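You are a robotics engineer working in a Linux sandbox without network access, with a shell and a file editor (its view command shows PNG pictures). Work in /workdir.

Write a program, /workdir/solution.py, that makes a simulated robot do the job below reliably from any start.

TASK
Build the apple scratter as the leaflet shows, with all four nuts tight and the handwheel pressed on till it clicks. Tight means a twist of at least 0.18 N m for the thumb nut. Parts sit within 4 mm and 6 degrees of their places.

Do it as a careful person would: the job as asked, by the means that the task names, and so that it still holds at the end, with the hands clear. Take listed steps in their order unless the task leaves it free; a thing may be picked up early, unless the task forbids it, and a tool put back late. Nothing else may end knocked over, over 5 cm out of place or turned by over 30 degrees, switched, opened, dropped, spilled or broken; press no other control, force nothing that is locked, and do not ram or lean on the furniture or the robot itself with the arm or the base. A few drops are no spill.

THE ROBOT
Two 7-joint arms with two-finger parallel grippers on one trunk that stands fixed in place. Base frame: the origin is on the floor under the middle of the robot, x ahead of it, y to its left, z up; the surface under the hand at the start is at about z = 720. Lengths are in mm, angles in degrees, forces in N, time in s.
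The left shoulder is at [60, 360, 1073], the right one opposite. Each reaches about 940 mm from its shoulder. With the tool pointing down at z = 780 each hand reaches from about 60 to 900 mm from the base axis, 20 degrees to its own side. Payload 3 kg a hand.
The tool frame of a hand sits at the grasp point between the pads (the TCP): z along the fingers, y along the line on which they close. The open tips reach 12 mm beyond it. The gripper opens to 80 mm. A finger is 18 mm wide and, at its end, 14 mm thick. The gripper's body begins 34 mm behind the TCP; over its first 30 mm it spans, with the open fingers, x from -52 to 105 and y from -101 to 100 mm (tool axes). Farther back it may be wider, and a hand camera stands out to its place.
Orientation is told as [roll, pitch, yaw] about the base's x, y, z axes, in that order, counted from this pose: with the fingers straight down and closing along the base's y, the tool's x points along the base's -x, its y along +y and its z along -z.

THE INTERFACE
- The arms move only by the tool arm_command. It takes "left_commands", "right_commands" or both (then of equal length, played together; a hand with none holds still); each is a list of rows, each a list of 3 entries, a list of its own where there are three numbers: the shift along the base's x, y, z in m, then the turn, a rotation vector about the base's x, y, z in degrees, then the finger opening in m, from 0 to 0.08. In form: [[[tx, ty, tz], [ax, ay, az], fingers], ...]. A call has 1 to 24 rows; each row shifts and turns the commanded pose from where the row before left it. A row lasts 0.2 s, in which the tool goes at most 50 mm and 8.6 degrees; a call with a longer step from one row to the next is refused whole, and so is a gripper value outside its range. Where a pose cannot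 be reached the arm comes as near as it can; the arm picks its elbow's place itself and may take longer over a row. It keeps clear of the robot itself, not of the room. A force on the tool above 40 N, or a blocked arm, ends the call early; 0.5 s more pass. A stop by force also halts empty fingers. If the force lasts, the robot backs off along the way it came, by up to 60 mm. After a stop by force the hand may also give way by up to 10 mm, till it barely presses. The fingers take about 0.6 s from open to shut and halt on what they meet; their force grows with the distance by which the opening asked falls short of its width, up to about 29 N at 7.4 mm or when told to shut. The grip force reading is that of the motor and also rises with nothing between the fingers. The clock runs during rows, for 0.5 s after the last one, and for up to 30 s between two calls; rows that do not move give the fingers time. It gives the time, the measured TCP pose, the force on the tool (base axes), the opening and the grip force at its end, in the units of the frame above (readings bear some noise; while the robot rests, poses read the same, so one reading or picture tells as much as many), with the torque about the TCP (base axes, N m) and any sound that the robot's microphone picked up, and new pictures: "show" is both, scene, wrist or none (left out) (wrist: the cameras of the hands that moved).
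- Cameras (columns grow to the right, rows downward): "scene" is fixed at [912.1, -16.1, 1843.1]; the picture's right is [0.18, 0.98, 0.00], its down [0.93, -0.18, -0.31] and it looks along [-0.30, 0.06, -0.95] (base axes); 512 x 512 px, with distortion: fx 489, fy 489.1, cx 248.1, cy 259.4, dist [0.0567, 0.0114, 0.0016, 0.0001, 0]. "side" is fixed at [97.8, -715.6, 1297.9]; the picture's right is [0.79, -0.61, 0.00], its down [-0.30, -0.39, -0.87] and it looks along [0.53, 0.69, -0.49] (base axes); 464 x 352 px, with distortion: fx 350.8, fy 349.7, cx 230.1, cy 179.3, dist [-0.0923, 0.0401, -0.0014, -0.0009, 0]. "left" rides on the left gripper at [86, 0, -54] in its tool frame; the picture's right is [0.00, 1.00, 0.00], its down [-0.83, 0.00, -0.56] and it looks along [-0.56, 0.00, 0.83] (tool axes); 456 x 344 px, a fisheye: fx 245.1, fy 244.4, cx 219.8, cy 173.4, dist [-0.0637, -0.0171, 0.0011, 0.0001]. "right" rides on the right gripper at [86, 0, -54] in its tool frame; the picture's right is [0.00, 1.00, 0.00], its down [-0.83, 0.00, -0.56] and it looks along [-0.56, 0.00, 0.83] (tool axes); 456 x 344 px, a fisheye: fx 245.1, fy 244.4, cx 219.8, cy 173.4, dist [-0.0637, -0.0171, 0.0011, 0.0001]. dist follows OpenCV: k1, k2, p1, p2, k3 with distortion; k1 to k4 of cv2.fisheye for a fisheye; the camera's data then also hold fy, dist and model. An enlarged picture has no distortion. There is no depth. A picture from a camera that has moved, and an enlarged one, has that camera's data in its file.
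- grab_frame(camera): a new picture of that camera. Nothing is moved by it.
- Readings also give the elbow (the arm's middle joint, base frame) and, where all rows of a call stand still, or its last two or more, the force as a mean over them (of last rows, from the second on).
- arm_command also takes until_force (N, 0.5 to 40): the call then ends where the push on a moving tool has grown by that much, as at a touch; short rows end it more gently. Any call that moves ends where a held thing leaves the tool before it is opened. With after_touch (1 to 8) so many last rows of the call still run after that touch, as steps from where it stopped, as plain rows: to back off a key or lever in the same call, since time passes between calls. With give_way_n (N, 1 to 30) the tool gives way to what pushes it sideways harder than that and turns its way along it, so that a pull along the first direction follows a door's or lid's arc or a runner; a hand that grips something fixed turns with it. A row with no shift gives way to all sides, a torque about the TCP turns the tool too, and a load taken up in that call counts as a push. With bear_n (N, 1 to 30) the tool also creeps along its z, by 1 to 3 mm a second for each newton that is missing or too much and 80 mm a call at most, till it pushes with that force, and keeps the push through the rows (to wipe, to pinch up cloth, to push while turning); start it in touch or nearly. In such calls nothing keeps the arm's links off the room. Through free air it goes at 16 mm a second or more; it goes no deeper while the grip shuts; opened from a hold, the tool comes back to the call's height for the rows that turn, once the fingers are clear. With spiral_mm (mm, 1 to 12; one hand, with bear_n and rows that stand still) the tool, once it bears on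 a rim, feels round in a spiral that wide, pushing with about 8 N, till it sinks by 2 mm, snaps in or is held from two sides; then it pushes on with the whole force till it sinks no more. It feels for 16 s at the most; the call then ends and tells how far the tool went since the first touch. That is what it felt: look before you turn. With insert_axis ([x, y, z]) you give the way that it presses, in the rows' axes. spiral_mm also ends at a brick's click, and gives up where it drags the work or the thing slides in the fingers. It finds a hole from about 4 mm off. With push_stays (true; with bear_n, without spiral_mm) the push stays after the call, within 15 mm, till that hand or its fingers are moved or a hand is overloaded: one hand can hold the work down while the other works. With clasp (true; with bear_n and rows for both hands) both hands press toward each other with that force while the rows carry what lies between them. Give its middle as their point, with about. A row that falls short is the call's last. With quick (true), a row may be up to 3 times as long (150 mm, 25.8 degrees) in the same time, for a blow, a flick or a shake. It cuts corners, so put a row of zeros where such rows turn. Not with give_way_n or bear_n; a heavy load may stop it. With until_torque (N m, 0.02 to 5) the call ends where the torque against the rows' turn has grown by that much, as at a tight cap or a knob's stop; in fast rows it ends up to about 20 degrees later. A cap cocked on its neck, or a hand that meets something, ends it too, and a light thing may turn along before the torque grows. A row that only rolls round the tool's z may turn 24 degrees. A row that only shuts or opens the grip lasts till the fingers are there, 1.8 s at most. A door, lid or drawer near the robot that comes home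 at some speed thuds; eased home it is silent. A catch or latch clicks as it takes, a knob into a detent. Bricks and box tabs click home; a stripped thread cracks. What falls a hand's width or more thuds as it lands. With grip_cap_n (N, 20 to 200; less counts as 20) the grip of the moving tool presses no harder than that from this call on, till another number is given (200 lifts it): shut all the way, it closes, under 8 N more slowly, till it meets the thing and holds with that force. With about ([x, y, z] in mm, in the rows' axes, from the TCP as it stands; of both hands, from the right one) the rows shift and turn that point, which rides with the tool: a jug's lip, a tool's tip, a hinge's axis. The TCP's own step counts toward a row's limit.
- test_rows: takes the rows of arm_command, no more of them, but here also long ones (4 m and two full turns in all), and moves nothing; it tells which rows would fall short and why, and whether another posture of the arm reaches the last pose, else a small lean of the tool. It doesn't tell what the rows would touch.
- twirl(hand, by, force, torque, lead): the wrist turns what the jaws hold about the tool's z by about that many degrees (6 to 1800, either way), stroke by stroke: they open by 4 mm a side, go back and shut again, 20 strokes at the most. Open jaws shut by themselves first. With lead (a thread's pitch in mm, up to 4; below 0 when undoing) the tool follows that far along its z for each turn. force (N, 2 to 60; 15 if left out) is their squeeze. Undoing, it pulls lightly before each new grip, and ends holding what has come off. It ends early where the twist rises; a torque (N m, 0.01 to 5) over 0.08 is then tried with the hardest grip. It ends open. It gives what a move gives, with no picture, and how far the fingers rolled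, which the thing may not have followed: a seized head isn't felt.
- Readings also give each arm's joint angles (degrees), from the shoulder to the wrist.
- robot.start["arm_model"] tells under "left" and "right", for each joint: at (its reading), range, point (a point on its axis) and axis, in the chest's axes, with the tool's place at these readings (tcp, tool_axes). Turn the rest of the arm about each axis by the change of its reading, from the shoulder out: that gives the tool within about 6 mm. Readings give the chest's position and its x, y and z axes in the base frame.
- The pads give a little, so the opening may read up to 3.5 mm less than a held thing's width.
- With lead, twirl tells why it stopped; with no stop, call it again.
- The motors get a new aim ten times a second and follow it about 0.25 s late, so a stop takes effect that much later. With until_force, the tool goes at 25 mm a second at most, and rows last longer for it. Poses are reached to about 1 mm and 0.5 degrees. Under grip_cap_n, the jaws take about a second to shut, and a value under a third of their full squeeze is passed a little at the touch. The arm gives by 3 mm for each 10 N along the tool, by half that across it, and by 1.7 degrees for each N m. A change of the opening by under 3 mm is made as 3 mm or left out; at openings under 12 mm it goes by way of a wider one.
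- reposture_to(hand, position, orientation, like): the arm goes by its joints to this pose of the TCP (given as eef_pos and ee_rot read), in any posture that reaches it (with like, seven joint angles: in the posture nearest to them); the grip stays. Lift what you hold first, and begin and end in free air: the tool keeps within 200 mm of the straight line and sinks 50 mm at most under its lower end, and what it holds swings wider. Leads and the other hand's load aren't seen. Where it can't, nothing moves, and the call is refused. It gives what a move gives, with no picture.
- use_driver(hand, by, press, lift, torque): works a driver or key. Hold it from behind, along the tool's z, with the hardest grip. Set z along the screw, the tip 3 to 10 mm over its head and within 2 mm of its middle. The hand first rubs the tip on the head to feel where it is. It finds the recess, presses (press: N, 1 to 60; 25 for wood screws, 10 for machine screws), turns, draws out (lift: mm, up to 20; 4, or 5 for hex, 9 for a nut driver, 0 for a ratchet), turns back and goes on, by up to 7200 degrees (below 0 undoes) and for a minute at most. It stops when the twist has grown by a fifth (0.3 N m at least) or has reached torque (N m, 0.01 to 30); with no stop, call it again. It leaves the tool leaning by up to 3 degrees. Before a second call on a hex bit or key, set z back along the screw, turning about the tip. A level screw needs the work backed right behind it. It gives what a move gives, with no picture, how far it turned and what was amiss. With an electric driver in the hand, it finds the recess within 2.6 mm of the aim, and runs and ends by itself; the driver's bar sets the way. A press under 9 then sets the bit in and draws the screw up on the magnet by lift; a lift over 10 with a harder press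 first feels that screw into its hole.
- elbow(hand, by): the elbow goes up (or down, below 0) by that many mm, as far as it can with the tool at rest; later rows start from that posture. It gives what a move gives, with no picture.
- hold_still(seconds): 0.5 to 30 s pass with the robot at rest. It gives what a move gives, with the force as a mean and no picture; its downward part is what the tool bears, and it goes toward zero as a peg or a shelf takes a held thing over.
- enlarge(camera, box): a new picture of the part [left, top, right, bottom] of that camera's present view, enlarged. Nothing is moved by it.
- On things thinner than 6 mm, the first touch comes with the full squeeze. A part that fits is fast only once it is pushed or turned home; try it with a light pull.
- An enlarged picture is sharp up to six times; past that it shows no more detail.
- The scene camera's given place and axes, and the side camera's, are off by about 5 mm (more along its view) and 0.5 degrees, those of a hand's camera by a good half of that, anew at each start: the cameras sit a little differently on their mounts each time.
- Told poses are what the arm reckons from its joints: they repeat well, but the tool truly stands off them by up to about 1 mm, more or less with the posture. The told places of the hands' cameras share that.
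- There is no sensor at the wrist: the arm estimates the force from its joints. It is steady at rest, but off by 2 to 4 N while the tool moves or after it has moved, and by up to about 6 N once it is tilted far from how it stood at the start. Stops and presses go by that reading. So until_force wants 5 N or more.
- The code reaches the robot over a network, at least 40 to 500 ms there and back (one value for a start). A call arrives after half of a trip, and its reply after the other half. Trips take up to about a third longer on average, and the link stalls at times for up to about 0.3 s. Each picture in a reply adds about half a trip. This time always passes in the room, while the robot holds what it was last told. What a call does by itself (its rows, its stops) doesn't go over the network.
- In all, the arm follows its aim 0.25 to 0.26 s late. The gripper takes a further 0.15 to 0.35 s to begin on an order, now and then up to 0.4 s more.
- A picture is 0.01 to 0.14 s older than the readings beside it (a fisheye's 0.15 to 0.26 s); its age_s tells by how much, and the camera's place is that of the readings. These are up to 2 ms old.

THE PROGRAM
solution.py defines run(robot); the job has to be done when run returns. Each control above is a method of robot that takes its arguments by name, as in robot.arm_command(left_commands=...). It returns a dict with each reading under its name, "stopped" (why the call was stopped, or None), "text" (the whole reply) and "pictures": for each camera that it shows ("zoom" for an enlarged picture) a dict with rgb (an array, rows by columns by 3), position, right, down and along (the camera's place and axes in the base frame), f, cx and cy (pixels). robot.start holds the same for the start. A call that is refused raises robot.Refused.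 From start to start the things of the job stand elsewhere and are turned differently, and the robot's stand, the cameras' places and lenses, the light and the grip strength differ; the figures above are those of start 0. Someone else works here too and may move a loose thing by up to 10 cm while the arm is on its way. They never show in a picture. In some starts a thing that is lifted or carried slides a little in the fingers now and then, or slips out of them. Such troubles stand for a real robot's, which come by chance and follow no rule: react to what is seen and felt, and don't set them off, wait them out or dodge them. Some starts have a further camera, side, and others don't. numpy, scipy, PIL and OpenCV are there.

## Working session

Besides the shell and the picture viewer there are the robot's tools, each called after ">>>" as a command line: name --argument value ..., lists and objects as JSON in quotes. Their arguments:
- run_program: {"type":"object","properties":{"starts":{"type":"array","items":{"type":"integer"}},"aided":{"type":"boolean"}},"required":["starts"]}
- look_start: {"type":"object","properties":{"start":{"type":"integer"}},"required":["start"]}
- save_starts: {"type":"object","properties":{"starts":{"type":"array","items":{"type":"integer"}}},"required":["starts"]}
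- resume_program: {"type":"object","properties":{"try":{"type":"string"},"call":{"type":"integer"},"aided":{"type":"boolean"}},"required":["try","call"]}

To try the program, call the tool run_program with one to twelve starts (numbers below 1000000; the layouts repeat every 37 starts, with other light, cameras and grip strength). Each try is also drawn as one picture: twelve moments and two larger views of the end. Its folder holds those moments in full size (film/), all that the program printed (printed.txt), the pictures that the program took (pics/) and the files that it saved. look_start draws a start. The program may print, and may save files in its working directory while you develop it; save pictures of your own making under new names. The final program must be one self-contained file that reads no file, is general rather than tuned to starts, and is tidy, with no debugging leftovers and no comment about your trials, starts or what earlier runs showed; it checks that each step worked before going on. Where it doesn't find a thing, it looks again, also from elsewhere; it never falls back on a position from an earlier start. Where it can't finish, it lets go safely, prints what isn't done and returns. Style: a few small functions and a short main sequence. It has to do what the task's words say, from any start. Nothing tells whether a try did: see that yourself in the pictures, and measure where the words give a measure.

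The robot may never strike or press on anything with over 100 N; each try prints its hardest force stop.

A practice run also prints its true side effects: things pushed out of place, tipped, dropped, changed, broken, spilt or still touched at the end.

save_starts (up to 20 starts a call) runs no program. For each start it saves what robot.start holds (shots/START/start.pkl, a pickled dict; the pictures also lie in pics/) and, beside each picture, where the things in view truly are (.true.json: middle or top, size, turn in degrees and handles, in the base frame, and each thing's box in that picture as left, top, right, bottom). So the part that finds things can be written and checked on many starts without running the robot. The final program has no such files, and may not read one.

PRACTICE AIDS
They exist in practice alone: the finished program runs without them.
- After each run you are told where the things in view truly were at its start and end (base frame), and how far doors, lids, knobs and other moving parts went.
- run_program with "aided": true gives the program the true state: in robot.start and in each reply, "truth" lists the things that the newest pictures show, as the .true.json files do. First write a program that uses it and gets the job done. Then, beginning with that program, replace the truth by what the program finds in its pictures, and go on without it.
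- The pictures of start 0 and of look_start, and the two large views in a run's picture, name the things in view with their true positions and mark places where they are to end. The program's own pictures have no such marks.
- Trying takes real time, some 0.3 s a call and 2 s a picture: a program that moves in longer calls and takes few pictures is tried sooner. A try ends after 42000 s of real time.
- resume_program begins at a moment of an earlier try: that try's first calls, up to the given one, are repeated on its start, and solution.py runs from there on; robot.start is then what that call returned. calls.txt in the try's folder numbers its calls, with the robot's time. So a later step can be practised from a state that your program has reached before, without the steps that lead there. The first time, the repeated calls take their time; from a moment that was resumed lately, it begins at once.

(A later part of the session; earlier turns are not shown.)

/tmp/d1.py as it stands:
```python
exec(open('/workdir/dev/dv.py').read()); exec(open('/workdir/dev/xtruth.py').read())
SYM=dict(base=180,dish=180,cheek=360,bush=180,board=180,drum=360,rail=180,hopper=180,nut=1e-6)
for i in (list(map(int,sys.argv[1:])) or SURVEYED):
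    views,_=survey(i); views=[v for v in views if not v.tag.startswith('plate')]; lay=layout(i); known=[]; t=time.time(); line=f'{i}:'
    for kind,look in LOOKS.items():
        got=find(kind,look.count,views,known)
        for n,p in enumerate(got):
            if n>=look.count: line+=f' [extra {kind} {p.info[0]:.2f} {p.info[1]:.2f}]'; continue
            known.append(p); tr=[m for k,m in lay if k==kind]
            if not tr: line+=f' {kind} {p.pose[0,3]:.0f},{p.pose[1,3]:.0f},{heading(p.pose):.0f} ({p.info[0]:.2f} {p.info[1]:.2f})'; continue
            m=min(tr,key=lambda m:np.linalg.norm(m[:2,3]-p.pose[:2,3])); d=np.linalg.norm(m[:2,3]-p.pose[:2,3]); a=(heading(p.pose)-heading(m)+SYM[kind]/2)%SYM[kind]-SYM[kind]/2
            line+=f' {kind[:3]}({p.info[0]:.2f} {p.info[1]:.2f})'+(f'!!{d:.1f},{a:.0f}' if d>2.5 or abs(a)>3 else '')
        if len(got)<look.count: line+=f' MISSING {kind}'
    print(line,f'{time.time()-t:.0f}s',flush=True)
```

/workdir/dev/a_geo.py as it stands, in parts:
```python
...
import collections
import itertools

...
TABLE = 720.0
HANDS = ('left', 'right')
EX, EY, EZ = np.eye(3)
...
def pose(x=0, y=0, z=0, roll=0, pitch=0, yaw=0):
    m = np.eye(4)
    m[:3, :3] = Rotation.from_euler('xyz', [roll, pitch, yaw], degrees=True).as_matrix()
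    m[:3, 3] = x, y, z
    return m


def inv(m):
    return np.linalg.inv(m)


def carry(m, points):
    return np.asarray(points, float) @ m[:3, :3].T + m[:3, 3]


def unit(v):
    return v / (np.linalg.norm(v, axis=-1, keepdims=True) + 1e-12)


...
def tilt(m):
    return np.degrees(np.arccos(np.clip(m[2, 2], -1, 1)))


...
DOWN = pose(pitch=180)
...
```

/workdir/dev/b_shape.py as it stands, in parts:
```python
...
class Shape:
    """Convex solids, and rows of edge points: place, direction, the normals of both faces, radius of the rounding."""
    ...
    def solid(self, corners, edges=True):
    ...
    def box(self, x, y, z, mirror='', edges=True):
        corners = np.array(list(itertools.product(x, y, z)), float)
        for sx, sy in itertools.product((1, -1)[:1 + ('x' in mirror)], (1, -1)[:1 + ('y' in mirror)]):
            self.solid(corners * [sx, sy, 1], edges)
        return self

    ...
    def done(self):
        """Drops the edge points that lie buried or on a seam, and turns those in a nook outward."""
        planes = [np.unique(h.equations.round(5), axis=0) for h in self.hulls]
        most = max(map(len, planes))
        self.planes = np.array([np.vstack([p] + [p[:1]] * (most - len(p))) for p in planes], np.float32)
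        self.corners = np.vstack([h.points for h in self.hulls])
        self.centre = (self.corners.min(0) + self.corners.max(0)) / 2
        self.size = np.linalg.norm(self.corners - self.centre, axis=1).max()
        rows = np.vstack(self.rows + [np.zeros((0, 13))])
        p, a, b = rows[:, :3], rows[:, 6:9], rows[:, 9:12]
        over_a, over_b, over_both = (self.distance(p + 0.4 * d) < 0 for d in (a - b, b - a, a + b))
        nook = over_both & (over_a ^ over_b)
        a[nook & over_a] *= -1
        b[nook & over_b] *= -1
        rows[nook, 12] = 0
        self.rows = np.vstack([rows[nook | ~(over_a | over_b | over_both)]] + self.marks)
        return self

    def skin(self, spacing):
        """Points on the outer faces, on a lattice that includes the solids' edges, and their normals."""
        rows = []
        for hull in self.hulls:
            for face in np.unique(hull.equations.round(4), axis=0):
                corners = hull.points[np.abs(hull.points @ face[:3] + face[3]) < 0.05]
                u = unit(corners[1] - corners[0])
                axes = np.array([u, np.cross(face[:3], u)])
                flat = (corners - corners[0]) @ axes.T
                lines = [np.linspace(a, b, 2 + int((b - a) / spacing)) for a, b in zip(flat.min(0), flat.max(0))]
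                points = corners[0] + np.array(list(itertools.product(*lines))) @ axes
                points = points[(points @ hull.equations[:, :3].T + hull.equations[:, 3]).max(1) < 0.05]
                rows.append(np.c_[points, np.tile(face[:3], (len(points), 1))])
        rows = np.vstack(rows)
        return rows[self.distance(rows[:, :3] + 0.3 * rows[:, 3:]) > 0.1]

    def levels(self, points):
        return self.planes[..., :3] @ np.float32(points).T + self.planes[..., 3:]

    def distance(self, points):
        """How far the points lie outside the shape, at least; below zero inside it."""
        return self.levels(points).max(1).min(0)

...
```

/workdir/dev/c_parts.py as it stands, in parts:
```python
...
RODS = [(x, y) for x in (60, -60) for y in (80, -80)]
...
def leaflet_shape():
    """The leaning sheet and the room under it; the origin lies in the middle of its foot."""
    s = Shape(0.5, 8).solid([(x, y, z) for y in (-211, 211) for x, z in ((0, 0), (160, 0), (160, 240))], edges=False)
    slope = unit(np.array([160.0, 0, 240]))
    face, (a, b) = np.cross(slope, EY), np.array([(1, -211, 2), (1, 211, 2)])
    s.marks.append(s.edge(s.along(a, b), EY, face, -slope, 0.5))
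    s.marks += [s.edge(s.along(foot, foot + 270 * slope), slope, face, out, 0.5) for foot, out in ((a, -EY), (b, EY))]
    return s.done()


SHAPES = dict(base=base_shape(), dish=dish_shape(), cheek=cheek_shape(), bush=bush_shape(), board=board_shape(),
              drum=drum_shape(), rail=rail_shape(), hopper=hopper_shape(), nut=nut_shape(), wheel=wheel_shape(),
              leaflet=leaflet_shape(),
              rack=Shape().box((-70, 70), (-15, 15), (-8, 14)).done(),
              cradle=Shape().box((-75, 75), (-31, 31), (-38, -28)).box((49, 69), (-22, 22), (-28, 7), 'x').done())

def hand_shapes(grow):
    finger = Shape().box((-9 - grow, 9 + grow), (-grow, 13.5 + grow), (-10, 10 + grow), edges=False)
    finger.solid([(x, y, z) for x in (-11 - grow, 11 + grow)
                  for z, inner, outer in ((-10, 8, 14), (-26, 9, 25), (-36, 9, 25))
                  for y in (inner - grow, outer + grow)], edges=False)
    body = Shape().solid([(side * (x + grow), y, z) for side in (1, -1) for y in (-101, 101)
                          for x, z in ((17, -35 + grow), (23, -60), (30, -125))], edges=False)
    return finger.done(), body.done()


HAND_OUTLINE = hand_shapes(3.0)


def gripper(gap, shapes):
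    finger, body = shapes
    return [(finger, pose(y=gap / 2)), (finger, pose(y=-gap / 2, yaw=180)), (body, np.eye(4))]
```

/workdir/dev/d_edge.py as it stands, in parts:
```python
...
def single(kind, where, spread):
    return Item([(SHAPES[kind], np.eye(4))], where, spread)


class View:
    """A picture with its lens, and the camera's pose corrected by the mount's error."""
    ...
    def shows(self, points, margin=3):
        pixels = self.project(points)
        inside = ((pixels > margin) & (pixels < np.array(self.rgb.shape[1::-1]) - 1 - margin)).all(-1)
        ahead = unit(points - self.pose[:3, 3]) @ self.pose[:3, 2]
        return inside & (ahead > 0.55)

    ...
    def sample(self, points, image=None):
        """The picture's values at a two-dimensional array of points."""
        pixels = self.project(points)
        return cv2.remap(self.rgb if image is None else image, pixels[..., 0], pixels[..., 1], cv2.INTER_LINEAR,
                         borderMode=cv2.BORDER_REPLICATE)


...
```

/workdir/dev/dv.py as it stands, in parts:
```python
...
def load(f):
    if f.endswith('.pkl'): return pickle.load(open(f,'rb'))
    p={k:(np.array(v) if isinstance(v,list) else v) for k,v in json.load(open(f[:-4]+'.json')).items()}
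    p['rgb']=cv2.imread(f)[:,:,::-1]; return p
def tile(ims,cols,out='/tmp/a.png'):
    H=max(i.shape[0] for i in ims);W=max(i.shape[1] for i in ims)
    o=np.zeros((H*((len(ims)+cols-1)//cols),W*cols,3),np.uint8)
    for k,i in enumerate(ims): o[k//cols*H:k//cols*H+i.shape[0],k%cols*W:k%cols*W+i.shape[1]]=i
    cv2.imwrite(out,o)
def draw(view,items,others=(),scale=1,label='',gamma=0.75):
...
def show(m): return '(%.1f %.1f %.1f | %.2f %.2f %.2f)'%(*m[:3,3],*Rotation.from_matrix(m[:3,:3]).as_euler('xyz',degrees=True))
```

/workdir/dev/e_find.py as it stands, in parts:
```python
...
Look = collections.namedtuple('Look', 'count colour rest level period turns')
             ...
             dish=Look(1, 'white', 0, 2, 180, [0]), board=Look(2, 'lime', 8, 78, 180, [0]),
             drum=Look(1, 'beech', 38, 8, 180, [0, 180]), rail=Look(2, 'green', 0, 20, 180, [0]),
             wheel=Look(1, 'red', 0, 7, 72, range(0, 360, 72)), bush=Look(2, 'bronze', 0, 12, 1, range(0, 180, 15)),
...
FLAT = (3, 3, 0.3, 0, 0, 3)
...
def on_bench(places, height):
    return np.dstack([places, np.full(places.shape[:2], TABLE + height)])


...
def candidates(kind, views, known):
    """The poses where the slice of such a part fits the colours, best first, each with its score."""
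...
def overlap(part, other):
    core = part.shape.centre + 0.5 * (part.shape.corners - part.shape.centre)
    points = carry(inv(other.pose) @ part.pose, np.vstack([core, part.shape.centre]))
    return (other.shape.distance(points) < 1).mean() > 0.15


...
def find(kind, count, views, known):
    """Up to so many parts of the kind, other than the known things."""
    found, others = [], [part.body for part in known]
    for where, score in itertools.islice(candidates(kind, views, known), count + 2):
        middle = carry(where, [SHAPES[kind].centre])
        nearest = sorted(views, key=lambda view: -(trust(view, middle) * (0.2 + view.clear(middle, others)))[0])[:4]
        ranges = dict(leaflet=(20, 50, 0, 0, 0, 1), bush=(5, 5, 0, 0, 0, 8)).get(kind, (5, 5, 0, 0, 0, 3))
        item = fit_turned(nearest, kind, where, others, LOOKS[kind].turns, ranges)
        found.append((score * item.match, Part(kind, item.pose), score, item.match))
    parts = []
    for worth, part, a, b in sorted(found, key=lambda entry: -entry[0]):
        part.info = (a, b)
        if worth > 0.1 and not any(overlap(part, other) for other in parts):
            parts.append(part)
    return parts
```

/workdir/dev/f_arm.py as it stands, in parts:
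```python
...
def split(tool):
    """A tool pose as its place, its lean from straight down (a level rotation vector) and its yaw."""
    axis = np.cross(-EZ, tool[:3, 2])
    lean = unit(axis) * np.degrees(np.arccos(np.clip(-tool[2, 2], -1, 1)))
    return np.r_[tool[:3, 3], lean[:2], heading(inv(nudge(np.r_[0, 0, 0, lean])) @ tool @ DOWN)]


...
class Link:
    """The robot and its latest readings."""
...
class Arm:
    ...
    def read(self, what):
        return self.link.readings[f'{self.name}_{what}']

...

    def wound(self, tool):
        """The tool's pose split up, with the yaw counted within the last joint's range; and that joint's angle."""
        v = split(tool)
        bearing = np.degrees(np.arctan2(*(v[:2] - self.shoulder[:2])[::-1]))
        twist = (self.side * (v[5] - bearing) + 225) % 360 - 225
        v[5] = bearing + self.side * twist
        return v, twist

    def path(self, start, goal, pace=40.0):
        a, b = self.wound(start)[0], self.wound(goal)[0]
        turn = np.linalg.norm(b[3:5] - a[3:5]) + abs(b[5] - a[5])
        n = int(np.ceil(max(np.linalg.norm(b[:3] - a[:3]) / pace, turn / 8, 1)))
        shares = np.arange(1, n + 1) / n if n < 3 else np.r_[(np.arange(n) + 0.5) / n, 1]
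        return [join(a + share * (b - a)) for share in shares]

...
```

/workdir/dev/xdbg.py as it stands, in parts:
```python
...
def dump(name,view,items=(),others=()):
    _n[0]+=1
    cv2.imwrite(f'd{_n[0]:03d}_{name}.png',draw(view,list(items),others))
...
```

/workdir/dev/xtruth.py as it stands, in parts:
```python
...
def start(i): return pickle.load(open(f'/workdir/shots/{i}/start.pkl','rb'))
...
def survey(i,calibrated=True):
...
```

```bash
cd /workdir; python3 - <<'E'
s=open('dev/c_parts.py').read()
s=s.replace("""    s = Shape(0.5, 8).solid([(x, y, z) for y in (-211, 211) for x, z in ((0, 0), (160, 0), (160, 240))], edges=False)
""","""    s = Shape(0.5, 8).box((0, 16), (-211, 211), (0, 4), edges=False)
    s.solid([(x, y, z) for y in (-211, 211) for x, z in ((2, 4), (160, 4), (160, 240))], edges=False)
""")
open('dev/c_parts.py','w').write(s)
s=open('dev/e_find.py').read()
s=s.replace("""        ranges = dict(leaflet=(20, 50, 0, 0, 0, 1), bush=(5, 5, 0, 0, 0, 8)).get(kind, (5, 5, 0, 0, 0, 3))
""","""        ranges = (5, 5, 0, 0, 0, min(8, 500 / SHAPES[kind].size))
""")
s=s.replace("drum=Look(1, 'beech', 38, 8, 180, [0, 180])","drum=Look(1, 'beech', 38, 20, 180, [0, 180])")
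s=s.replace("        part.info = (a, b)","        part.info = (a, b, *part.pose[:2, 3])")
open('dev/e_find.py','w').write(s)
s=open('/tmp/d1.py').read()
s=s.replace("{p.info[0]:.2f} {p.info[1]:.2f}]'; continue","{p.info[0]:.2f} {p.info[1]:.2f} {p.info[2]:.0f},{p.info[3]:.0f}]'; continue")
s=s.replace("line+=f' {kind[:3]}({p.info[0]:.2f} {p.info[1]:.2f})'+(f'!!{d:.1f},{a:.0f}' if d>2.5 or abs(a)>3 else '')","line+=f' {kind[:3]}({p.info[0]:.2f} {p.info[1]:.2f})!!{d:.1f},{a:.0f}' if d>2.5 or abs(a)>2.5 or p.info[0]*p.info[1]<.33 else ''")
open('/tmp/d1.py','w').write(s)
E
cat > /tmp/r.sh <<'E'
(python3 /tmp/d1.py 0 1 2 3 5 6 7 > /tmp/o1 2>&1 & python3 /tmp/d1.py 9 11 14 16 22 26 33 > /tmp/o2 2>&1; wait); cat /tmp/o1 /tmp/o2 | sed -E 's/ \[extra [a-z]+ 0\.[0-9]+ 0\.[0-3][0-9][^]]*\]//g; s/ wheel [^)]*\)//'
E
bash /tmp/r.sh
```

```text
0: leaflet 836,46,2 (0.66 0.77) dis(0.57 0.48)!!18.1,-0 [extra dish 0.49 0.49 726,439] 26s
1: leaflet 830,-10,-2 (0.65 0.65) [extra dish 0.55 0.53 673,422] dru(0.47 0.66)!!0.8,-1 bus(0.66 0.67)!!1.3,3 25s
2: leaflet 809,33,-3 (0.58 0.67) dis(0.67 0.73)!!3.7,-1 [extra dish 0.51 0.54 484,454] dru(0.45 0.34)!!9.6,-15 22s
3: leaflet 892,74,-2 (0.57 0.70) dis(0.69 0.74)!!3.7,1 [extra dish 0.52 0.52 530,425] dru(0.44 0.67)!!1.0,-0 [extra bush 0.25 0.54 592,-389] 22s
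5: leaflet 896,95,-2 (0.61 0.64) che(0.45 0.73)!!1.8,1 dis(0.53 0.61)!!2.0,-0 dru(0.42 0.64)!!1.1,0 23s
6: leaflet 836,-47,-2 (0.64 0.62) dis(0.63 0.61)!!3.1,-0 [extra dish 0.52 0.67 645,418] [extra dish 0.53 0.43 661,439] dru(0.50 0.65)!!1.2,-0 24s
7: leaflet 880,7,1 (0.59 0.72) [extra dish 0.49 0.62 749,394] [extra dish 0.53 0.45 772,411] dru(0.42 0.35)!!5.9,165 24s
9: leaflet 837,94,3 (0.67 0.78) [extra dish 0.55 0.51 385,495] dru(0.48 0.67)!!0.7,-0 26s
11: leaflet 882,-0,0 (0.64 0.73) dis(0.64 0.67)!!2.7,0 [extra dish 0.57 0.41 545,425] 25s
14: leaflet 942,50,2 (0.64 0.70) dis(0.51 0.73)!!2.8,-0 [extra dish 0.58 0.43 643,528] 25s
16: leaflet 837,-49,0 (0.66 0.68) dis(0.57 0.73)!!2.9,0 [extra dish 0.60 0.58 715,393] dru(0.53 0.51)!!7.4,5 24s
22: leaflet 845,-36,-3 (0.63 0.76) [extra dish 0.52 0.55 417,335] dru(0.45 0.68)!!1.1,-1 [extra bush 0.28 0.41 594,253] 23s
26: leaflet 932,-47,0 (0.47 0.56) che(0.40 0.81)!!0.7,0 boa(0.60 0.54)!!1.0,-0 dru(0.39 0.38)!!24.1,13 25s
33: leaflet 950,-22,-3 (0.58 0.63) dis(0.60 0.74)!!2.5,-1 [extra dish 0.51 0.55 567,364] dru(0.32 0.69)!!0.8,-1 22s
```

```bash
cd /workdir; python3 - <<'E'
s=open('dev/b_shape.py').read()
s=s.replace("""        self.centre = (self.corners""","""        self.cover = ConvexHull(self.corners).equations
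        self.centre = (self.corners""")
open('dev/b_shape.py','w').write(s)
s=open('dev/e_find.py').read()
s=s.replace("(other.shape.distance(points) < 1).mean() > 0.15","((points @ other.shape.cover[:, :3].T + other.shape.cover[:, 3]).max(1) < 0).mean() > 0.15")
s=s.replace("drum=Look(1, 'beech', 38, 20, 180, [0, 180])","drum=Look(1, 'beech', 38, 6, 180, np.add.outer([0, 180], range(-36, 37, 9)).ravel())")
s=s.replace("(5, 5, 0, 0, 0, min(8","(7, 7, 0, 0, 0, min(8")
s=s.replace("""    for where, score in itertools.islice(candidates(kind, views, known), count + 2):
""","""    guesses = list(itertools.islice(candidates(kind, views, known), count + 2))
    for where, score in guesses[:count] + [guess for guess in guesses[count:] if guess[1] > 0.75 * guesses[count - 1][1]]:
""")
open('dev/e_find.py','w').write(s)
E
bash /tmp/r.sh
cat > /tmp/d3.py <<'E'
exec(open('/workdir/dev/dv.py').read()); exec(open('/workdir/dev/xtruth.py').read())
ims=[]
for i in (0,2,3):
    views,_=survey(i); views=[v for v in views if not v.tag.startswith('plate')]
    p=find('leaflet',1,views,[])[0]; print(show(p.pose))
    for k in (2,10): ims.append(draw(views[k],[single('leaflet',p.pose,FLAT)],scale=1.4))
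tile(ims,2)
E
python3 /tmp/d3.py
```

```text
0: leaflet 836,46,2 (0.66 0.77) dis(0.57 0.77)!!2.9,-0 26s
1: leaflet 828,-11,-1 (0.65 0.65) bus(0.66 0.67)!!1.3,3 23s
2: leaflet 809,33,-3 (0.58 0.67) dis(0.67 0.73)!!3.7,-1 20s
3: leaflet 892,74,-2 (0.57 0.70) dis(0.69 0.74)!!3.7,1 24s
5: leaflet 896,95,-2 (0.61 0.64) che(0.45 0.73)!!1.8,1 dis(0.53 0.61)!!2.0,-0 dru(0.46 0.64)!!1.1,0 23s
6: leaflet 835,-46,-2 (0.64 0.62) dis(0.63 0.61)!!2.9,-0 21s
7: leaflet 878,8,0 (0.59 0.72) 27s
9: leaflet 837,93,3 (0.67 0.78) 22s
11: leaflet 882,-0,0 (0.64 0.73) dis(0.64 0.67)!!2.7,0 23s
14: leaflet 941,50,2 (0.64 0.70) dis(0.51 0.73)!!2.8,-0 25s
16: leaflet 836,-49,0 (0.66 0.69) dis(0.57 0.73)!!2.9,0 20s
22: leaflet 845,-37,-3 (0.63 0.76) 23s
26: leaflet 932,-49,1 (0.47 0.58) che(0.40 0.81)!!0.7,0 boa(0.60 0.54)!!1.0,-0 24s
33: leaflet 949,-22,-2 (0.58 0.63) dis(0.60 0.74)!!2.5,-1 24s
(835.7 46.1 720.0 | -0.00 -0.00 1.94)
(808.8 32.9 720.0 | 0.00 -0.00 -3.19)
(891.6 74.0 720.0 | 0.00 -0.00 -1.63)
```

View /tmp/a.png

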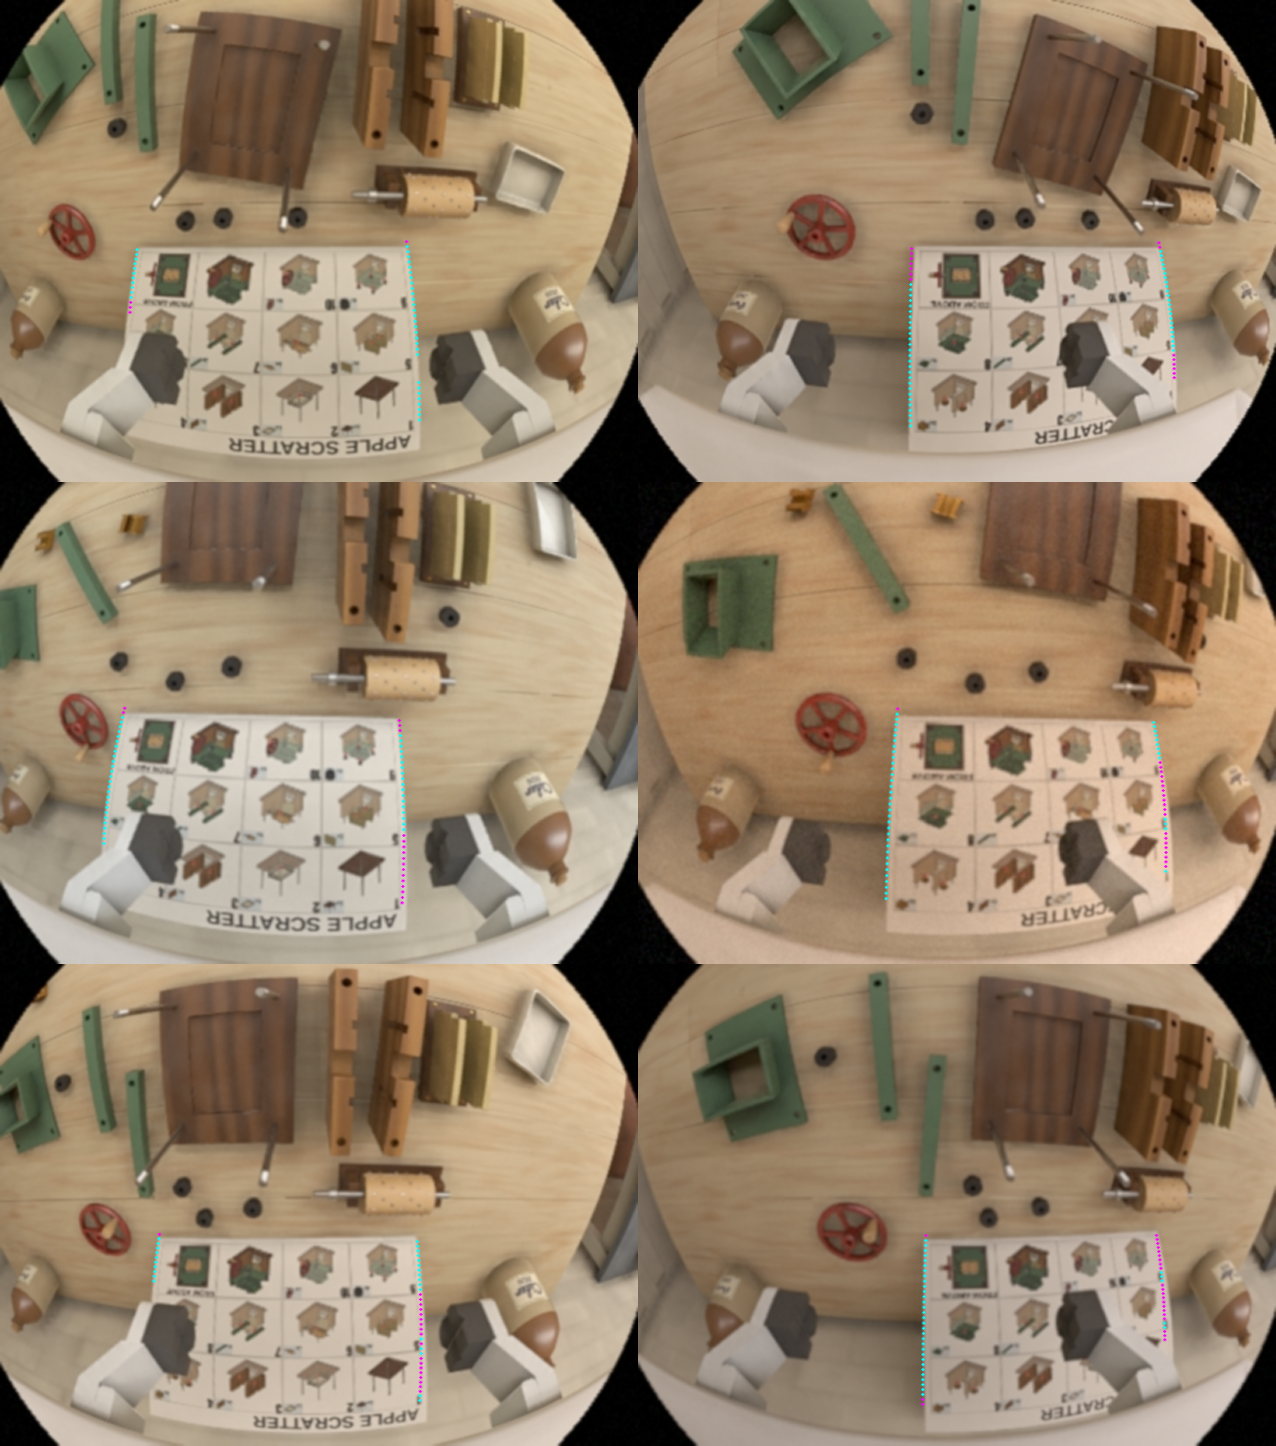

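```bash
cd /workdir; python3 - <<'E'
s=open('dev/c_parts.py').read()
s=s.replace("np.array([(1, -211, 2), (1, 211, 2)])","np.array([(0, -211, 4.5), (0, 211, 4.5)])")
s=s.replace("((2, 4), (160, 4), (160, 240))","((0, 4), (160, 4), (160, 243))")
a=s.index('def hand_shapes')
s=s[:a]+'''def hand_shapes(grow):
    """A finger, from its pad outward, and the gripper's body with the camera; grown by so much all round."""
    finger = Shape().box((-9 - grow, 9 + grow), (-grow, 13.5 + grow), (-10, 12 + grow / 3), edges=False)
    finger.solid([(x, y, z) for x in (-11 - grow, 11 + grow)
                  for z, inner, outer in ((-10, 8, 14), (-26, 9, 25), (-36, 9, 25))
                  for y in (inner - grow, outer + grow)], edges=False)
    body = Shape().solid([(side * (x + grow), y, z) for side in (1, -1) for y in (-101, 101)
                          for x, z in ((18, -34.5 + grow), (24, -60), (31, -135))], edges=False)
    if not grow:
        body.box((-55, 0), (-16, 16), (-135, -48), edges=False).box((0, 80), (-7, 7), (-135, -75), edges=False)
        body.box((73, 110), (-13, 13), (-135, -50), edges=False)
    return finger.done(), body.done()


HAND, HAND_OUTLINE = hand_shapes(0), hand_shapes(3)


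def gripper(gap, shapes=HAND):
    finger, body = shapes
    return [(finger, pose(y=gap / 2)), (finger, pose(y=-gap / 2, yaw=180)), (body, np.eye(4))]
'''
open('dev/c_parts.py','w').write(s)

s=open('dev/b_shape.py').read()
a=s.index('    def skin('); b=s.index('    def levels')
s=s[:a]+'''    @functools.cached_property
    def skin(self):
        """Points on the outer faces, on a lattice that includes the solids' edges."""
        spacing, found = max(5, self.size / 20), []
        for hull in self.hulls:
            for face in np.unique(hull.equations.round(4), axis=0):
                corners = hull.points[np.abs(hull.points @ face[:3] + face[3]) < 0.05]
                u = unit(corners[1] - corners[0])
                axes = np.array([u, np.cross(face[:3], u)])
                flat = (corners - corners[0]) @ axes.T
                lines = [np.linspace(a, b, 2 + int((b - a) / spacing)) for a, b in zip(flat.min(0), flat.max(0))]
                points = np.vstack([corners, corners[0] + np.array(list(itertools.product(*lines))) @ axes])
                points = points[(points @ hull.equations[:, :3].T + hull.equations[:, 3]).max(1) < 0.05]
                found.append(points[self.distance(points + 0.3 * face[:3]) > 0.1])
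        found = np.vstack(found)
        return found[np.unique((found / 3).round(), axis=0, return_index=True)[1]]

'''+s[b:]
open('dev/b_shape.py','w').write(s)

s=open('dev/f_arm.py').read()
a=s.index('    def wound('); b=s.index('    def path(')
s=s[:a]+'''    def posture(self, tool):
        """Roughly where the wrist and the elbow would be, with the elbow up, and the last joint's angle."""
        hub, elbow = tool[:3, 3] - 207 * tool[:3, 2], self.shoulder + 150 * EZ
        for _ in range(3):
            back = unit(np.cross(tool[:3, 2], np.cross(elbow - hub, tool[:3, 2])))
            wrist = hub + 88 * back
            span, way = np.linalg.norm(wrist - self.shoulder), unit(wrist - self.shoulder)
            out = min(327, (span ** 2 + 327 ** 2 - 393 ** 2) / (2 * span))
            elbow = self.shoulder + out * way + np.sqrt(327 ** 2 - out ** 2) * unit(EZ - way[2] * way)
        twist = self.side * np.degrees(np.arctan2(back @ tool[:3, 1], back @ tool[:3, 0]))
        return wrist, elbow, (twist + 225) % 360 - 225

    def wound(self, tool):
        """The tool's pose split up, with the yaw counted within the last joint's range."""
        v = split(tool)
        near = np.degrees(np.arctan2(*(v[:2] - self.shoulder[:2])[::-1])) + self.side * self.posture(tool)[2]
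        v[5] = near + (v[5] - near + 180) % 360 - 180
        return v

'''+s[b:]
s=s.replace("self.wound(start)[0], self.wound(goal)[0]","self.wound(start), self.wound(goal)")
open('dev/f_arm.py','w').write(s)
E
sed -i 's/^import itertools/import functools\nimport itertools/' dev/a_geo.py
cat > dev/g_plan.py <<'E'


# ---------------------------------------------------------------- planning

# The leaflet's steps, and the parts' places on the base, whose name plate is at -y.
STEPS = ('dish', 'cheek', 'cheek', 'bush', 'bush', 'board', 'board', 'drum', 'rail', 'rail', 'hopper',
         'nut', 'nut', 'nut', 'nut', 'wheel')
SEATS = dict(dish=[pose(z=15)], cheek=[pose(60, 0, 20), pose(-60, 0, 20, yaw=180)],
             bush=[pose(x, 0, 94) for x in (60, -60)], board=[pose(0, y, 60) for y in (38, -38)], drum=[pose(z=113)],
             rail=[pose(x, 0, 120) for x in (60, -60)], hopper=[pose(z=142)], nut=[pose(x, y, 150) for x, y in RODS],
             wheel=[pose(89.5, 0, 113, pitch=90)])
HALF_TURNS = [pose(), pose(yaw=180)]
ALL_ROUND = [pose(yaw=yaw) for yaw in range(0, 360, 15)]
SYMMETRIES = dict(dish=HALF_TURNS, cheek=[pose()], bush=HALF_TURNS, board=HALF_TURNS, rail=HALF_TURNS, nut=ALL_ROUND,
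                  drum=[pose(roll=roll) for roll in (0, 10, -10, 20, -20)], hopper=HALF_TURNS, wheel=[pose()])

Hold = collections.namedtuple('Hold', 'pose opening width cost')
Move = collections.namedtuple('Move', 'score arm part hold tool goal')


def holds(places, yaws, opening, width, leans=(0,), cost=0.0):
    """Ways to hold a part. A lean turns the tool about the fingers' line; above zero it raises the camera."""
    found = []
    for (x, y, z), yaw, lean in itertools.product(places, yaws, leans):
        sink = 12 * np.cos(np.radians(lean)) + 9 * np.sin(np.radians(abs(lean))) - 12
        where = pose(x, y, z + sink, yaw=yaw) @ pose(0.15 * lean, pitch=lean) @ DOWN
        found.append(Hold(where, opening, width, cost + abs(lean) / 10))
    return found


# Holds by which a part can go into the scratter, and further ones by which it can be moved on the table.
LEANS = (0, 15, -15, 25, -25, 35, -35)
FITTING = dict(dish=holds([(-41.2, -22, 25)], [90], 24, 3) + holds([(-41.2, 22, 25)], [-90], 24, 3)
               + holds([(0, -61.2, 25)], [0, 180], 24, 3, cost=0.5),
               cheek=holds([(0, -23, 88)], [90], 30, 20) + holds([(0, 23, 88)], [-90], 30, 20),
               bush=holds([(0, 0, 23)], [90], 38, 26), board=holds([(0, 0, 70)], [0], 22, 8),
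               drum=holds([(103, 0, 0)], [0], 30, 9.8),
               rail=holds([(0, -56, 15)], [90], 32, 20) + holds([(0, -56, 15)], [-90], 32, 20, cost=1),
               hopper=holds([(0, 0, 50)], [0], 80, 77.5), nut=holds([(0, 0, 21)], [0], 38, 26.4),
               wheel=holds([(0, 0, 22.5)], [0, 20, -20, 40, -40], 40, 26))
FETCHING = dict(dish=holds([(-41.2, y, 25) for y in (-22, 0, 22)], [90, -90], 24, 3, LEANS[:5])
                + holds([(0, -61.2, 25)], [0, 180], 24, 3, LEANS[:5]),
                cheek=holds([(0, -23, 88), (0, 23, 88)], [90, -90], 30, 20, LEANS[:5]),
                bush=holds([(0, 0, 23)], [90], 38, 26, LEANS) + holds([(0, 0, 23)], [0], 44, 28, LEANS, 3),
                rail=holds([(0, 0, 15)], [90], 32, 20, LEANS) + holds([(0, -45, 15)], [90, -90], 32, 20, LEANS, 1),
                hopper=holds([(0, -35, 50)], [0, 180], 24, 5.2, LEANS[:5]),
                nut=holds([(0, 0, 21)], [0], 38, 26.4, LEANS), board=[], drum=[],
                wheel=holds([(0, 0, 22.5)], range(0, 360, 20), 40, 26, LEANS)
                + holds([(49.5, 0, 46)], range(0, 360, 20), 30, 16, LEANS, 4))
ENOUGH, AMPLE = 3.0, 12.0


def cloud(parts):
    return np.vstack([carry(part.pose, part.shape.skin) for part in parts])


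def from_line(points, a, b):
    share = np.clip((points - a) @ (b - a) / ((b - a) @ (b - a) + 1e-9), 0, 1)
    return np.linalg.norm(points - a - share[:, None] * (b - a), axis=1)


def freedom(arm, tool):
    """How far the arm is from the end of its reach and of its last joint's range, on the scale of a clearance."""
    wrist, _, twist = arm.posture(tool)
    span = np.linalg.norm(wrist - arm.shoulder)
    return min((720 - span) / 3, (span - 170) / 3, (119 - twist) / 2, (twist + 209) / 2, AMPLE)


def room(arm, tool, opening, points, way=EZ):
    """The least clearance of hand and wrist from the points and the table, at the tool's pose and on the way there."""
    least = min(freedom(arm, tool), carry(tool, HAND[1].corners)[:, 2].min() - TABLE - 5)
    if least < 0:
        return least
    wrist, elbow, _ = arm.posture(tool)
    high = points[points[:, 2] > wrist[2] - 100]
    across = 25 * unit(np.cross(tool[:3, 2], wrist - tool[:3, 3]))
    for a, b, radius in ((*carry(tool, [(0, 0, -165), (0, 0, -230)]), 50), (wrist - across, wrist + across, 62),
                         (wrist, elbow, 62)):
        least = from_line(high, a, b).min(initial=999) - radius if least > from_line(high, a, b).min(initial=999) - radius else least
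    for back in (0, 40, 80):
        local = carry(inv(tool), points - back * way)
        local = local[((local > [-70, -115, -150]) & (local < [125, 115, 25])).all(1)]
        for shape, at in gripper(opening) if len(local) and least > 0 else ():
            least = min(least, shape.distance(carry(inv(at), local)).min())
    return least


def roomiest(arm, hold, poses, opening, points):
    """Among the symmetries of the (kind, pose), the one with most room; of equals, the one with the easiest posture."""
    kind, where = poses
    options = []
    for turn in SYMMETRIES[kind]:
        tool = where @ turn @ hold.pose
        strain = abs(arm.posture(tool)[2] + 20) / 300 + tilt(turn) / 10
        options.append((room(arm, tool, opening, points) - strain, tool, where @ turn))
    return max(options, key=lambda option: option[0])
E
cat > /tmp/p0.py <<'E'
exec(open('/workdir/dev/dv.py').read()); exec(open('/workdir/dev/xtruth.py').read())
print({k:len(s.skin) for k,s in SHAPES.items()})
class Rb: start=start(1)
link=Link(Rb()); arms={h:Arm(link,h) for h in HANDS}
for v in pickle.load(open('/workdir/runs/017_start22/views.pkl','rb'))[::2]:
    w,e,t=arms[v['hand']].posture(v['tool']); print(v['hand'],round(t),v['joints'][6],e.round(),v['elbow'])
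W={}
for i in range(37):
    v=View(start(i)['pictures']['scene']); P=on_bench(BENCH,8); c=v.sample(P); f=np.log(c+6); red=((f[...,0]-f[...,1])-.5*(f[...,1]-f[...,2])>.62)&v.shows(P)&(BENCH[...,0]>560)&(BENCH[...,0]<1010)&(BENCH[...,1]<-100)&(BENCH[...,1]>-560)
    k=np.zeros((41,41),np.float32); cv2.circle(k,(20,20),18,1,3); s=cv2.filter2D(np.float32(red),-1,k/k.sum()); j=np.unravel_index(s.argmax(),s.shape); W[i]=(*BENCH[j],round(float(s.max()),2))
print({i:(int(w[0]),int(w[1]),w[2]) for i,w in W.items()}); pickle.dump(W,open('/tmp/wheels.pkl','wb'))
E
python3 /tmp/p0.py
```

```text
{'base': 2176, 'dish': 1900, 'cheek': 1843, 'bush': 232, 'board': 886, 'drum': 1070, 'rail': 726, 'hopper': 2864, 'nut': 169, 'wheel': 1283, 'leaflet': 2160, 'rack': 678, 'cradle': 1286}
left -13 -6.0 [-104.  322. 1353.] [-112.0, 368.1, 1350.0]
left 23 24.0 [ 204.  298. 1360.] [206.1, 300.9, 1359.0]
left 60 59.4 [ 101.  298. 1391.] [99.0, 296.1, 1390.9]
left 121 118.8 [ 192.  245. 1349.] [184.0, 234.7, 1348.1]
left -39 -36.5 [ 192.  245. 1349.] [200.9, 256.1, 1348.0]
right -13 -7.1 [-103. -322. 1354.] [-109.9, -362.1, 1351.9]
right 23 24.3 [ 205. -298. 1360.] [207.0, -302.9, 1359.1]
right 113 114.6 [ 161. -295. 1377.] [166.8, -304.0, 1376.9]
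right -47 -44.1 [ 161. -295. 1377.] [170.9, -309.0, 1376.0]
{0: (803, -306, 0.3), 1: (818, -366, 0.24), 2: (818, -282, 0.24), 3: (878, -246, 0.43), 4: (821, -204, 0.26), 5: (845, -198, 0.32), 6: (803, -468, 0.25), 7: (785, -225, 0.35), 8: (860, -393, 0.14), 9: (857, -228, 0.22), 10: (833, -360, 0.21), 11: (797, -330, 0.23), 12: (923, -351, 0.13), 13: (896, -132, 0.28), 14: (935, -249, 0.16), 15: (932, -237, 0.28), 16: (200, -720, 0.0), 17: (911, -300, 0.26), 18: (887, -165, 0.29), 19: (770, -252, 0.32), 20: (836, -300, 0.32), 21: (767, -339, 0.1), 22: (200, -720, 0.0), 23: (863, -330, 0.11), 24: (839, -309, 0.41), 25: (821, -330, 0.01), 26: (941, -369, 0.21), 27: (794, -411, 0.18), 28: (914, -276, 0.15), 29: (815, -273, 0.35), 30: (866, -318, 0.35), 31: (779, -261, 0.38), 32: (848, -426, 0.26), 33: (680, -222, 0.39), 34: (767, -423, 0.32), 35: (869, -393, 0.23), 36: (839, -345, 0.15)}
```

```bash
cd /workdir; cat runs/015_start1/printed.txt | cut -c1-420 | head -24; sed -n '/^def run/,$p' runs/015_start1/solution.py | tail -42 | cut -c1-260
```

```text
   in hand moved [-0.07  0.    1.09 -0.08  0.46 -1.07] 0.78 0.4
   in hand moved [ 0.03 -0.    0.04 -0.08  0.03 -0.14] 0.79 0.4
   level #412 t=831.6 right (586.1 -167.4 831.5 | -91.20 88.40 -168.30) F=[1.3, 0.3, -3.4] T=[-0.14, -0.16, 0.22] gap=26.0 grip=36.6
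   base (549.5 2.0 720.9 | 0.01 -0.00 -78.00) 0.64 held moved [ 0.44 -0.19  0.97  0.04  0.2  -0.22] 0.68 shift [-0.67 -0.89  0.53]
   base (549.4 1.6 720.7 | 0.01 -0.01 -78.03) 0.62 held moved [ 0.21 -0.18 -0.32  0.03  0.02 -0.09] 0.69 shift [-0.88 -0.81  0.91]
   base (549.5 1.1 720.5 | 0.02 -0.01 -78.14) 0.63 held moved [-0.47  0.21 -0.38  0.01 -0.02  0.  ] 0.69 shift [-0.65 -0.72  0.61]
   behind #427 t=861.8 left (525.4 118.2 836.1 | 0.30 -59.90 -78.30) F=[-1.7, -0.7, 1.6] T=[0.31, 0.2, -0.1] gap=40.4 grip=0.0
   base by left (549.9 -1.1 720.7 | 0.05 -0.01 -78.20) 0.7388058370399597
   [430] arm_command stopped=stopped in row 8 (left hand): the force on the tool changed by as much {}
   touch #430 t=865.2 left (533.0 82.3 836.0 | -0.80 -59.90 -77.40) F=[-2.0, 0.2, 0.9] T=[0.21, 0.11, 0.06] gap=40.4 grip=0.0
[ 1.65  0.53 -1.92  0.17  0.11 -0.38]
saved 431
   push #432 t=870.8 right (572.9 -110.3 831.8 | -86.30 87.80 -164.30) F=[1.2, -2.1, -2.9] T=[-0.2, -0.15, 0.19] gap=26.0 grip=35.9
[-0.23 -0.23 -1.33 -0.23 -0.02  0.11]
saved 432
def run(robot):
    L,R=wake(robot,'/workdir/runs/014_start1/state_407.pkl')
    R.opening=0; g=inhand(R,'wheel',S.extra); g=inhand(R,'wheel',g)
    slot=pose(89.5,0,113)@pose(pitch=90)
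    goal=lambda out: S.base@slot@pose(z=out)@inv(g)
    R.go(raised(goal(80),60),goal(60),rest=3); st(R,'level')
    for out in (60,30,26):
        R.settle(goal(out)); v=R.look()
        b=built((2,2,1,.05,.05,1)); h=Item([(SHAPES['wheel'],g)],R.tool,(.7,.3,.7,.1,1,.3))
        refine([v],[b,h],rounds=(2,1,.6)); dump('aim',v,[b,h])
        print('   base',show(b.pose),round(b.match,2),'held moved',as_step(inv(R.tool)@h.pose),round(h.match,2),'shift',R.shifts[-1])
        S.base=b.pose; g=inv(R.tool)@h.pose@g
    back=lambda out: S.base@pose(-70-out,0,110,pitch=-60)@pose(z=12)@DOWN
    L.opening=40; L.go(raised(back(40),120),back(40),rest=3); st(L,'behind')
    v=L.look(); b=built((2,2,1,.05,.05,1)); refine([v],[b],rounds=(2,1,.6)); dump('back',v,[b]); print('   base by left',show(b.pose),b.match)
    L.go(back(10)); L.go(back(-3),pace=2,until_force=5); st(L,'touch'); print(as_step(inv(back(0))@L.tool))
    R.settle(goal(24)); save(g)
    s=R.go(goal(0),pace=2,until_force=6); st(R,'push'); print(as_step(inv(goal(0))@R.tool)); save(g)
    S.link.call('grab_frame',camera='side')
```

```bash
cd /workdir; awk '/^def run/{n=NR} {l[NR]=$0} END{for(i=n;i<=NR;i++)print l[i]}' runs/014_start1/solution.py | cut -c1-240; cat runs/014_start1/printed.txt | cut -c1-250 | tail -22
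```

```text
def run(robot):
    L,R=wake(robot,'/workdir/runs/013_start1/state_397.pkl')
    R.go(raised(R.tool,100)); S.placed.append(('nut',pose(60,-80,150)))
    w=pose(814,-365,720,yaw=122)
    g=pick(R,'wheel',w,pose(0,0,22)@DOWN,44,hover=80,spread=(3,3,.3,0,0,5),rng=(4,4,0,0,0,4))
    R.go(pose(560,-330,950,yaw=0)@DOWN); save(g)
    for roll in (-90,-45,0,45,90):
        slot=pose(89.5,0,113,roll=roll)@pose(pitch=90)
        goal=S.base@slot@pose(z=60)@inv(g)
        print(roll,R.wound(goal),test(R,raised(goal,60),goal,S.base@slot@inv(g)))
    for lean in (45,60,90):
      for flip in (0,180):
        goal=S.base@pose(-82,0,110,pitch=-lean)@pose(yaw=flip)@DOWN
        print('L',lean,flip,goal[:3,0],goal[:3,2],test(L,raised(goal,100),goal))
    pickle.dump(dict(S.link.readings,pictures=None),open('read.pkl','wb'))
wheel seen (813.6 -364.8 720.2 | 0.00 0.00 120.03) 0.54 0.62
   at grasp #402 t=814.3 right (813.2 -364.5 742.7 | -0.20 -0.20 119.70) F=[-0.3, -1.6, 1.3] T=[0.32, -0.03, 0.09] gap=44.2 grip=0.1
   closed #403 t=815.9 right (813.0 -364.6 742.8 | -0.20 -0.20 119.70) F=[-2.3, -1.6, 1.4] T=[0.36, -0.21, 0.08] gap=26.0 grip=36.6
   in hand moved [ 1.13  0.26 -0.84 -0.09 -1.07 -0.15] 0.62 0.41
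   lifted #405 t=818.1 right (813.2 -364.9 772.2 | -0.20 -0.20 119.70) F=[1.3, 0.0, -3.2] T=[0.16, 0.08, 0.08] gap=26.0 grip=35.9
   in hand moved [-0.22  0.09 -0.13  0.01  0.29 -0.11] 0.64 0.41
saved 407
-90 (array([ 585.02, -166.77,  832.74,   88.48,   17.94,  190.89]), np.float64(-170.68413686086421)) (19, 'every row is in reach')
-45 (array([ 585.45, -166.68,  831.82,   88.68,   18.57,  236.25]), np.float64(-216.05350897187134)) (20, 'right hand would fall short: row 14, 15, 16, 17, 18, 19 (row 14: joint 2, 7 at its end (1 is at the shoulder); short by 9.0 mm and 12.0 degrees
0 (array([ 586.39, -166.48,  831.48,   88.5 ,   19.32,  -78.25]), np.float64(98.4406061941047)) (14, 'every row is in reach')
45 (array([ 587.29, -166.28,  831.92,   88.03,   19.75,  -32.93]), np.float64(53.098172520982246)) (12, 'every row is in reach')
90 (array([ 587.63, -166.21,  832.88,   87.56,   19.61,   12.05]), np.float64(8.119375016725257)) (11, 'every row is in reach')
L 45 0 [-0.15  0.69 -0.71] [ 0.15 -0.69 -0.71] (10, 'every row is in reach')
L 45 180 [ 0.15 -0.69  0.71] [ 0.15 -0.69 -0.71] (11, 'every row is in reach')
L 60 0 [-0.1   0.49 -0.87] [ 0.18 -0.85 -0.5 ] (11, 'every row is in reach')
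L 60 180 [ 0.1  -0.49  0.87] [ 0.18 -0.85 -0.5 ] (12, 'every row is in reach')
L 90 0 [ 0.  0. -1.] [ 0.21 -0.98 -0.  ] (12, 'every row is in reach')
L 90 180 [-0. -0.  1.] [ 0.21 -0.98 -0.  ] (13, 'every row is in reach')
```

```bash
cd /workdir; grep -n -A6 "^def test" runs/014_start1/solution.py | cut -c1-220; grep -E "^-45" runs/014_start1/printed.txt | cut -c150-; awk '/^def run/{n=NR} {l[NR]=$0} END{for(i=n-22;i<=NR;i++)print l[i]}' runs/013_start1/solution.py | cut -c1-240 | tail -24; cat runs/013_start1/printed.txt | cut -c1-230 | tail -32
```

```text
644:def test(arm,*goals):
645-    poses=[arm.tool]
646-    for g in goals: poses+=arm.path(poses[-1],g,1000)[::3]+[g]
647-    r=S.link.call('test_rows',**{arm.name+'_commands':arm.rows(poses[1:])[:24]})
648-    return len(poses),r['text'][:330]
649-def run(robot):
650-    L,R=wake(robot,'/workdir/runs/013_start1/state_397.pkl')
6, 17, 18, 19 (row 14: joint 2, 7 at its end (1 is at the shoulder); short by 9.0 mm and 12.0 degrees; another posture of the arm reaches the last pose)')
    return it.pose
def run(robot):
    L,R=wake(robot,'/workdir/runs/012_start1/state_368.pkl')
    arm=R; g=S.extra; slot=pose(60,-80,150,yaw=135); z=7.3
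    Z=[0,0,0]
    turn=lambda a,o:[[Z,[0,0,a],o]]*4
    stroke=[[Z,Z,0]]+turn(-22.5,0)+[[Z,Z,.034]]+turn(22.5,.034)+[[[0,0,-.0003],Z,.034]]
    for k in range(12):
        t=S.link.readings['time_s']
        r=S.link.call('arm_command',right_commands=stroke*2); arm.opening=34; st(arm,f'{r["time_s"]-t:.1f}s')
        if r['stopped']: break
        if k%2==0 or z<2.5:
            n=nutz(arm,slot,z-.6); z=n[2,3]-870
        else: z-=.6
        if z<1.0: break
    save(g)
    for k in range(8):
        start=S.base@slot@pose(z=z+22)@DOWN
        arm.opening=34; arm.go(start,rest=2)
        t=S.link.readings['time_s']
        r=S.link.call('twirl',hand='right',by=60,lead=1.25,torque=0.3); st(arm,f'twirl {r["time_s"]-t:.1f}s'); arm.opening=arm.read('finger_gap')
        if r['stopped']: print(r['stopped']); break
    arm.opening=34; arm.go(start,rest=2); nutz(arm,slot,0)
    save(g)
   6.5s #370 t=685.8 right (484.3 -74.3 897.5 | -0.30 0.10 57.40) F=[0.1, -0.5, 0.5] T=[0.26, 0.01, 0.0] gap=34.2 grip=0.0
      nut [-0.56  0.18  7.04  0.   -0.   -0.  ] 0.91
   7.0s #372 t=692.8 right (484.2 -73.9 897.1 | -0.30 0.10 57.50) F=[-0.7, -0.3, 1.1] T=[0.15, -0.04, 0.03] gap=34.2 grip=0.1
   6.6s #373 t=699.4 right (484.7 -74.5 896.6 | -0.20 0.00 57.40) F=[0.1, -1.0, -0.7] T=[0.28, 0.02, 0.06] gap=34.2 grip=0.1
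      nut [-0.94  0.42  5.71  0.   -0.   -0.  ] 0.9
   7.0s #375 t=706.4 right (484.6 -74.1 895.6 | -0.30 -0.10 57.30) F=[-0.2, -0.6, 1.2] T=[0.08, 0.03, 0.04] gap=34.2 grip=0.0
   7.0s #376 t=713.4 right (484.3 -74.0 895.0 | -0.20 -0.10 57.40) F=[0.6, 0.1, -1.4] T=[0.06, 0.06, 0.01] gap=34.2 grip=0.1
      nut [-0.43  0.46  4.39  0.   -0.   -0.  ] 0.9
   7.2s #378 t=720.6 right (484.5 -74.1 895.2 | -0.30 -0.00 57.40) F=[-0.3, 0.2, 2.3] T=[0.09, 0.04, 0.12] gap=34.2 grip=0.1
   7.2s #379 t=727.8 right (485.2 -74.4 894.0 | -0.40 -0.00 57.70) F=[2.0, -0.5, -1.5] T=[0.12, 0.22, 0.05] gap=34.2 grip=0.1
      nut [-0.75  0.11  2.72  0.   -0.   -0.  ] 0.9
   7.2s #381 t=735.0 right (485.0 -74.4 894.0 | -0.20 -0.20 57.50) F=[1.2, -0.8, 0.5] T=[0.19, 0.11, 0.02] gap=34.2 grip=0.0
   6.4s #382 t=741.4 right (484.6 -74.0 892.9 | -0.40 -0.10 57.60) F=[-0.4, -0.8, -0.1] T=[0.13, 0.01, 0.08] gap=34.0 grip=0.1
      nut [-0.63  0.1   2.06  0.   -0.    0.  ] 0.91
   6.9s #384 t=748.3 right (484.6 -74.4 892.5 | -0.20 0.10 57.30) F=[0.5, 0.2, 0.2] T=[0.12, 0.06, 0.0] gap=34.0 grip=0.0
      nut [-0.78  0.31  1.28  0.   -0.   -0.  ] 0.91
   7.0s #386 t=755.3 right (484.6 -74.2 891.5 | -0.10 0.20 57.30) F=[0.7, -0.8, -0.5] T=[0.19, 0.1, -0.06] gap=34.0 grip=0.0
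      nut [-0.7   0.61  0.9   0.   -0.   -0.  ] 0.92
saved 387
   [389] twirl stopped=None {'fingers rolled': 60.0, 'strokes': 1}
   twirl 6.7s #389 t=763.3 right (484.6 -74.7 892.2 | 0.20 -0.10 -3.00) F=[0.1, -0.9, 0.3] T=[0.28, 0.1, -0.07] gap=39.2 grip=0.0
   [391] twirl stopped=None {'fingers rolled': 60.0, 'strokes': 1}
   twirl 7.0s #391 t=773.1 right (485.4 -75.0 892.5 | 0.00 -0.10 -3.10) F=[0.7, 0.0, 0.1] T=[0.09, -0.06, 0.04] gap=41.8 grip=0.1
   [393] twirl stopped=None {'fingers rolled': 60.0, 'strokes': 1}
   twirl 6.7s #393 t=782.6 right (485.7 -75.4 892.3 | -0.10 -0.10 -2.70) F=[0.1, -0.3, 0.5] T=[0.14, 0.06, -0.01] gap=41.6 grip=0.1
   [395] twirl stopped=the twist at the wrist rose to the torque asked for {'fingers rolled': 47.0, 'strokes': 2}
   twirl 16.4s #395 t=801.8 right (485.0 -75.1 892.5 | 0.00 -0.10 25.00) F=[0.7, 0.1, -0.2] T=[0.15, 0.13, 0.04] gap=39.2 grip=0.0
the twist at the wrist rose to the torque asked for
      nut [-0.87 -0.01  0.04  0.   -0.    0.  ] 0.88
saved 397
```

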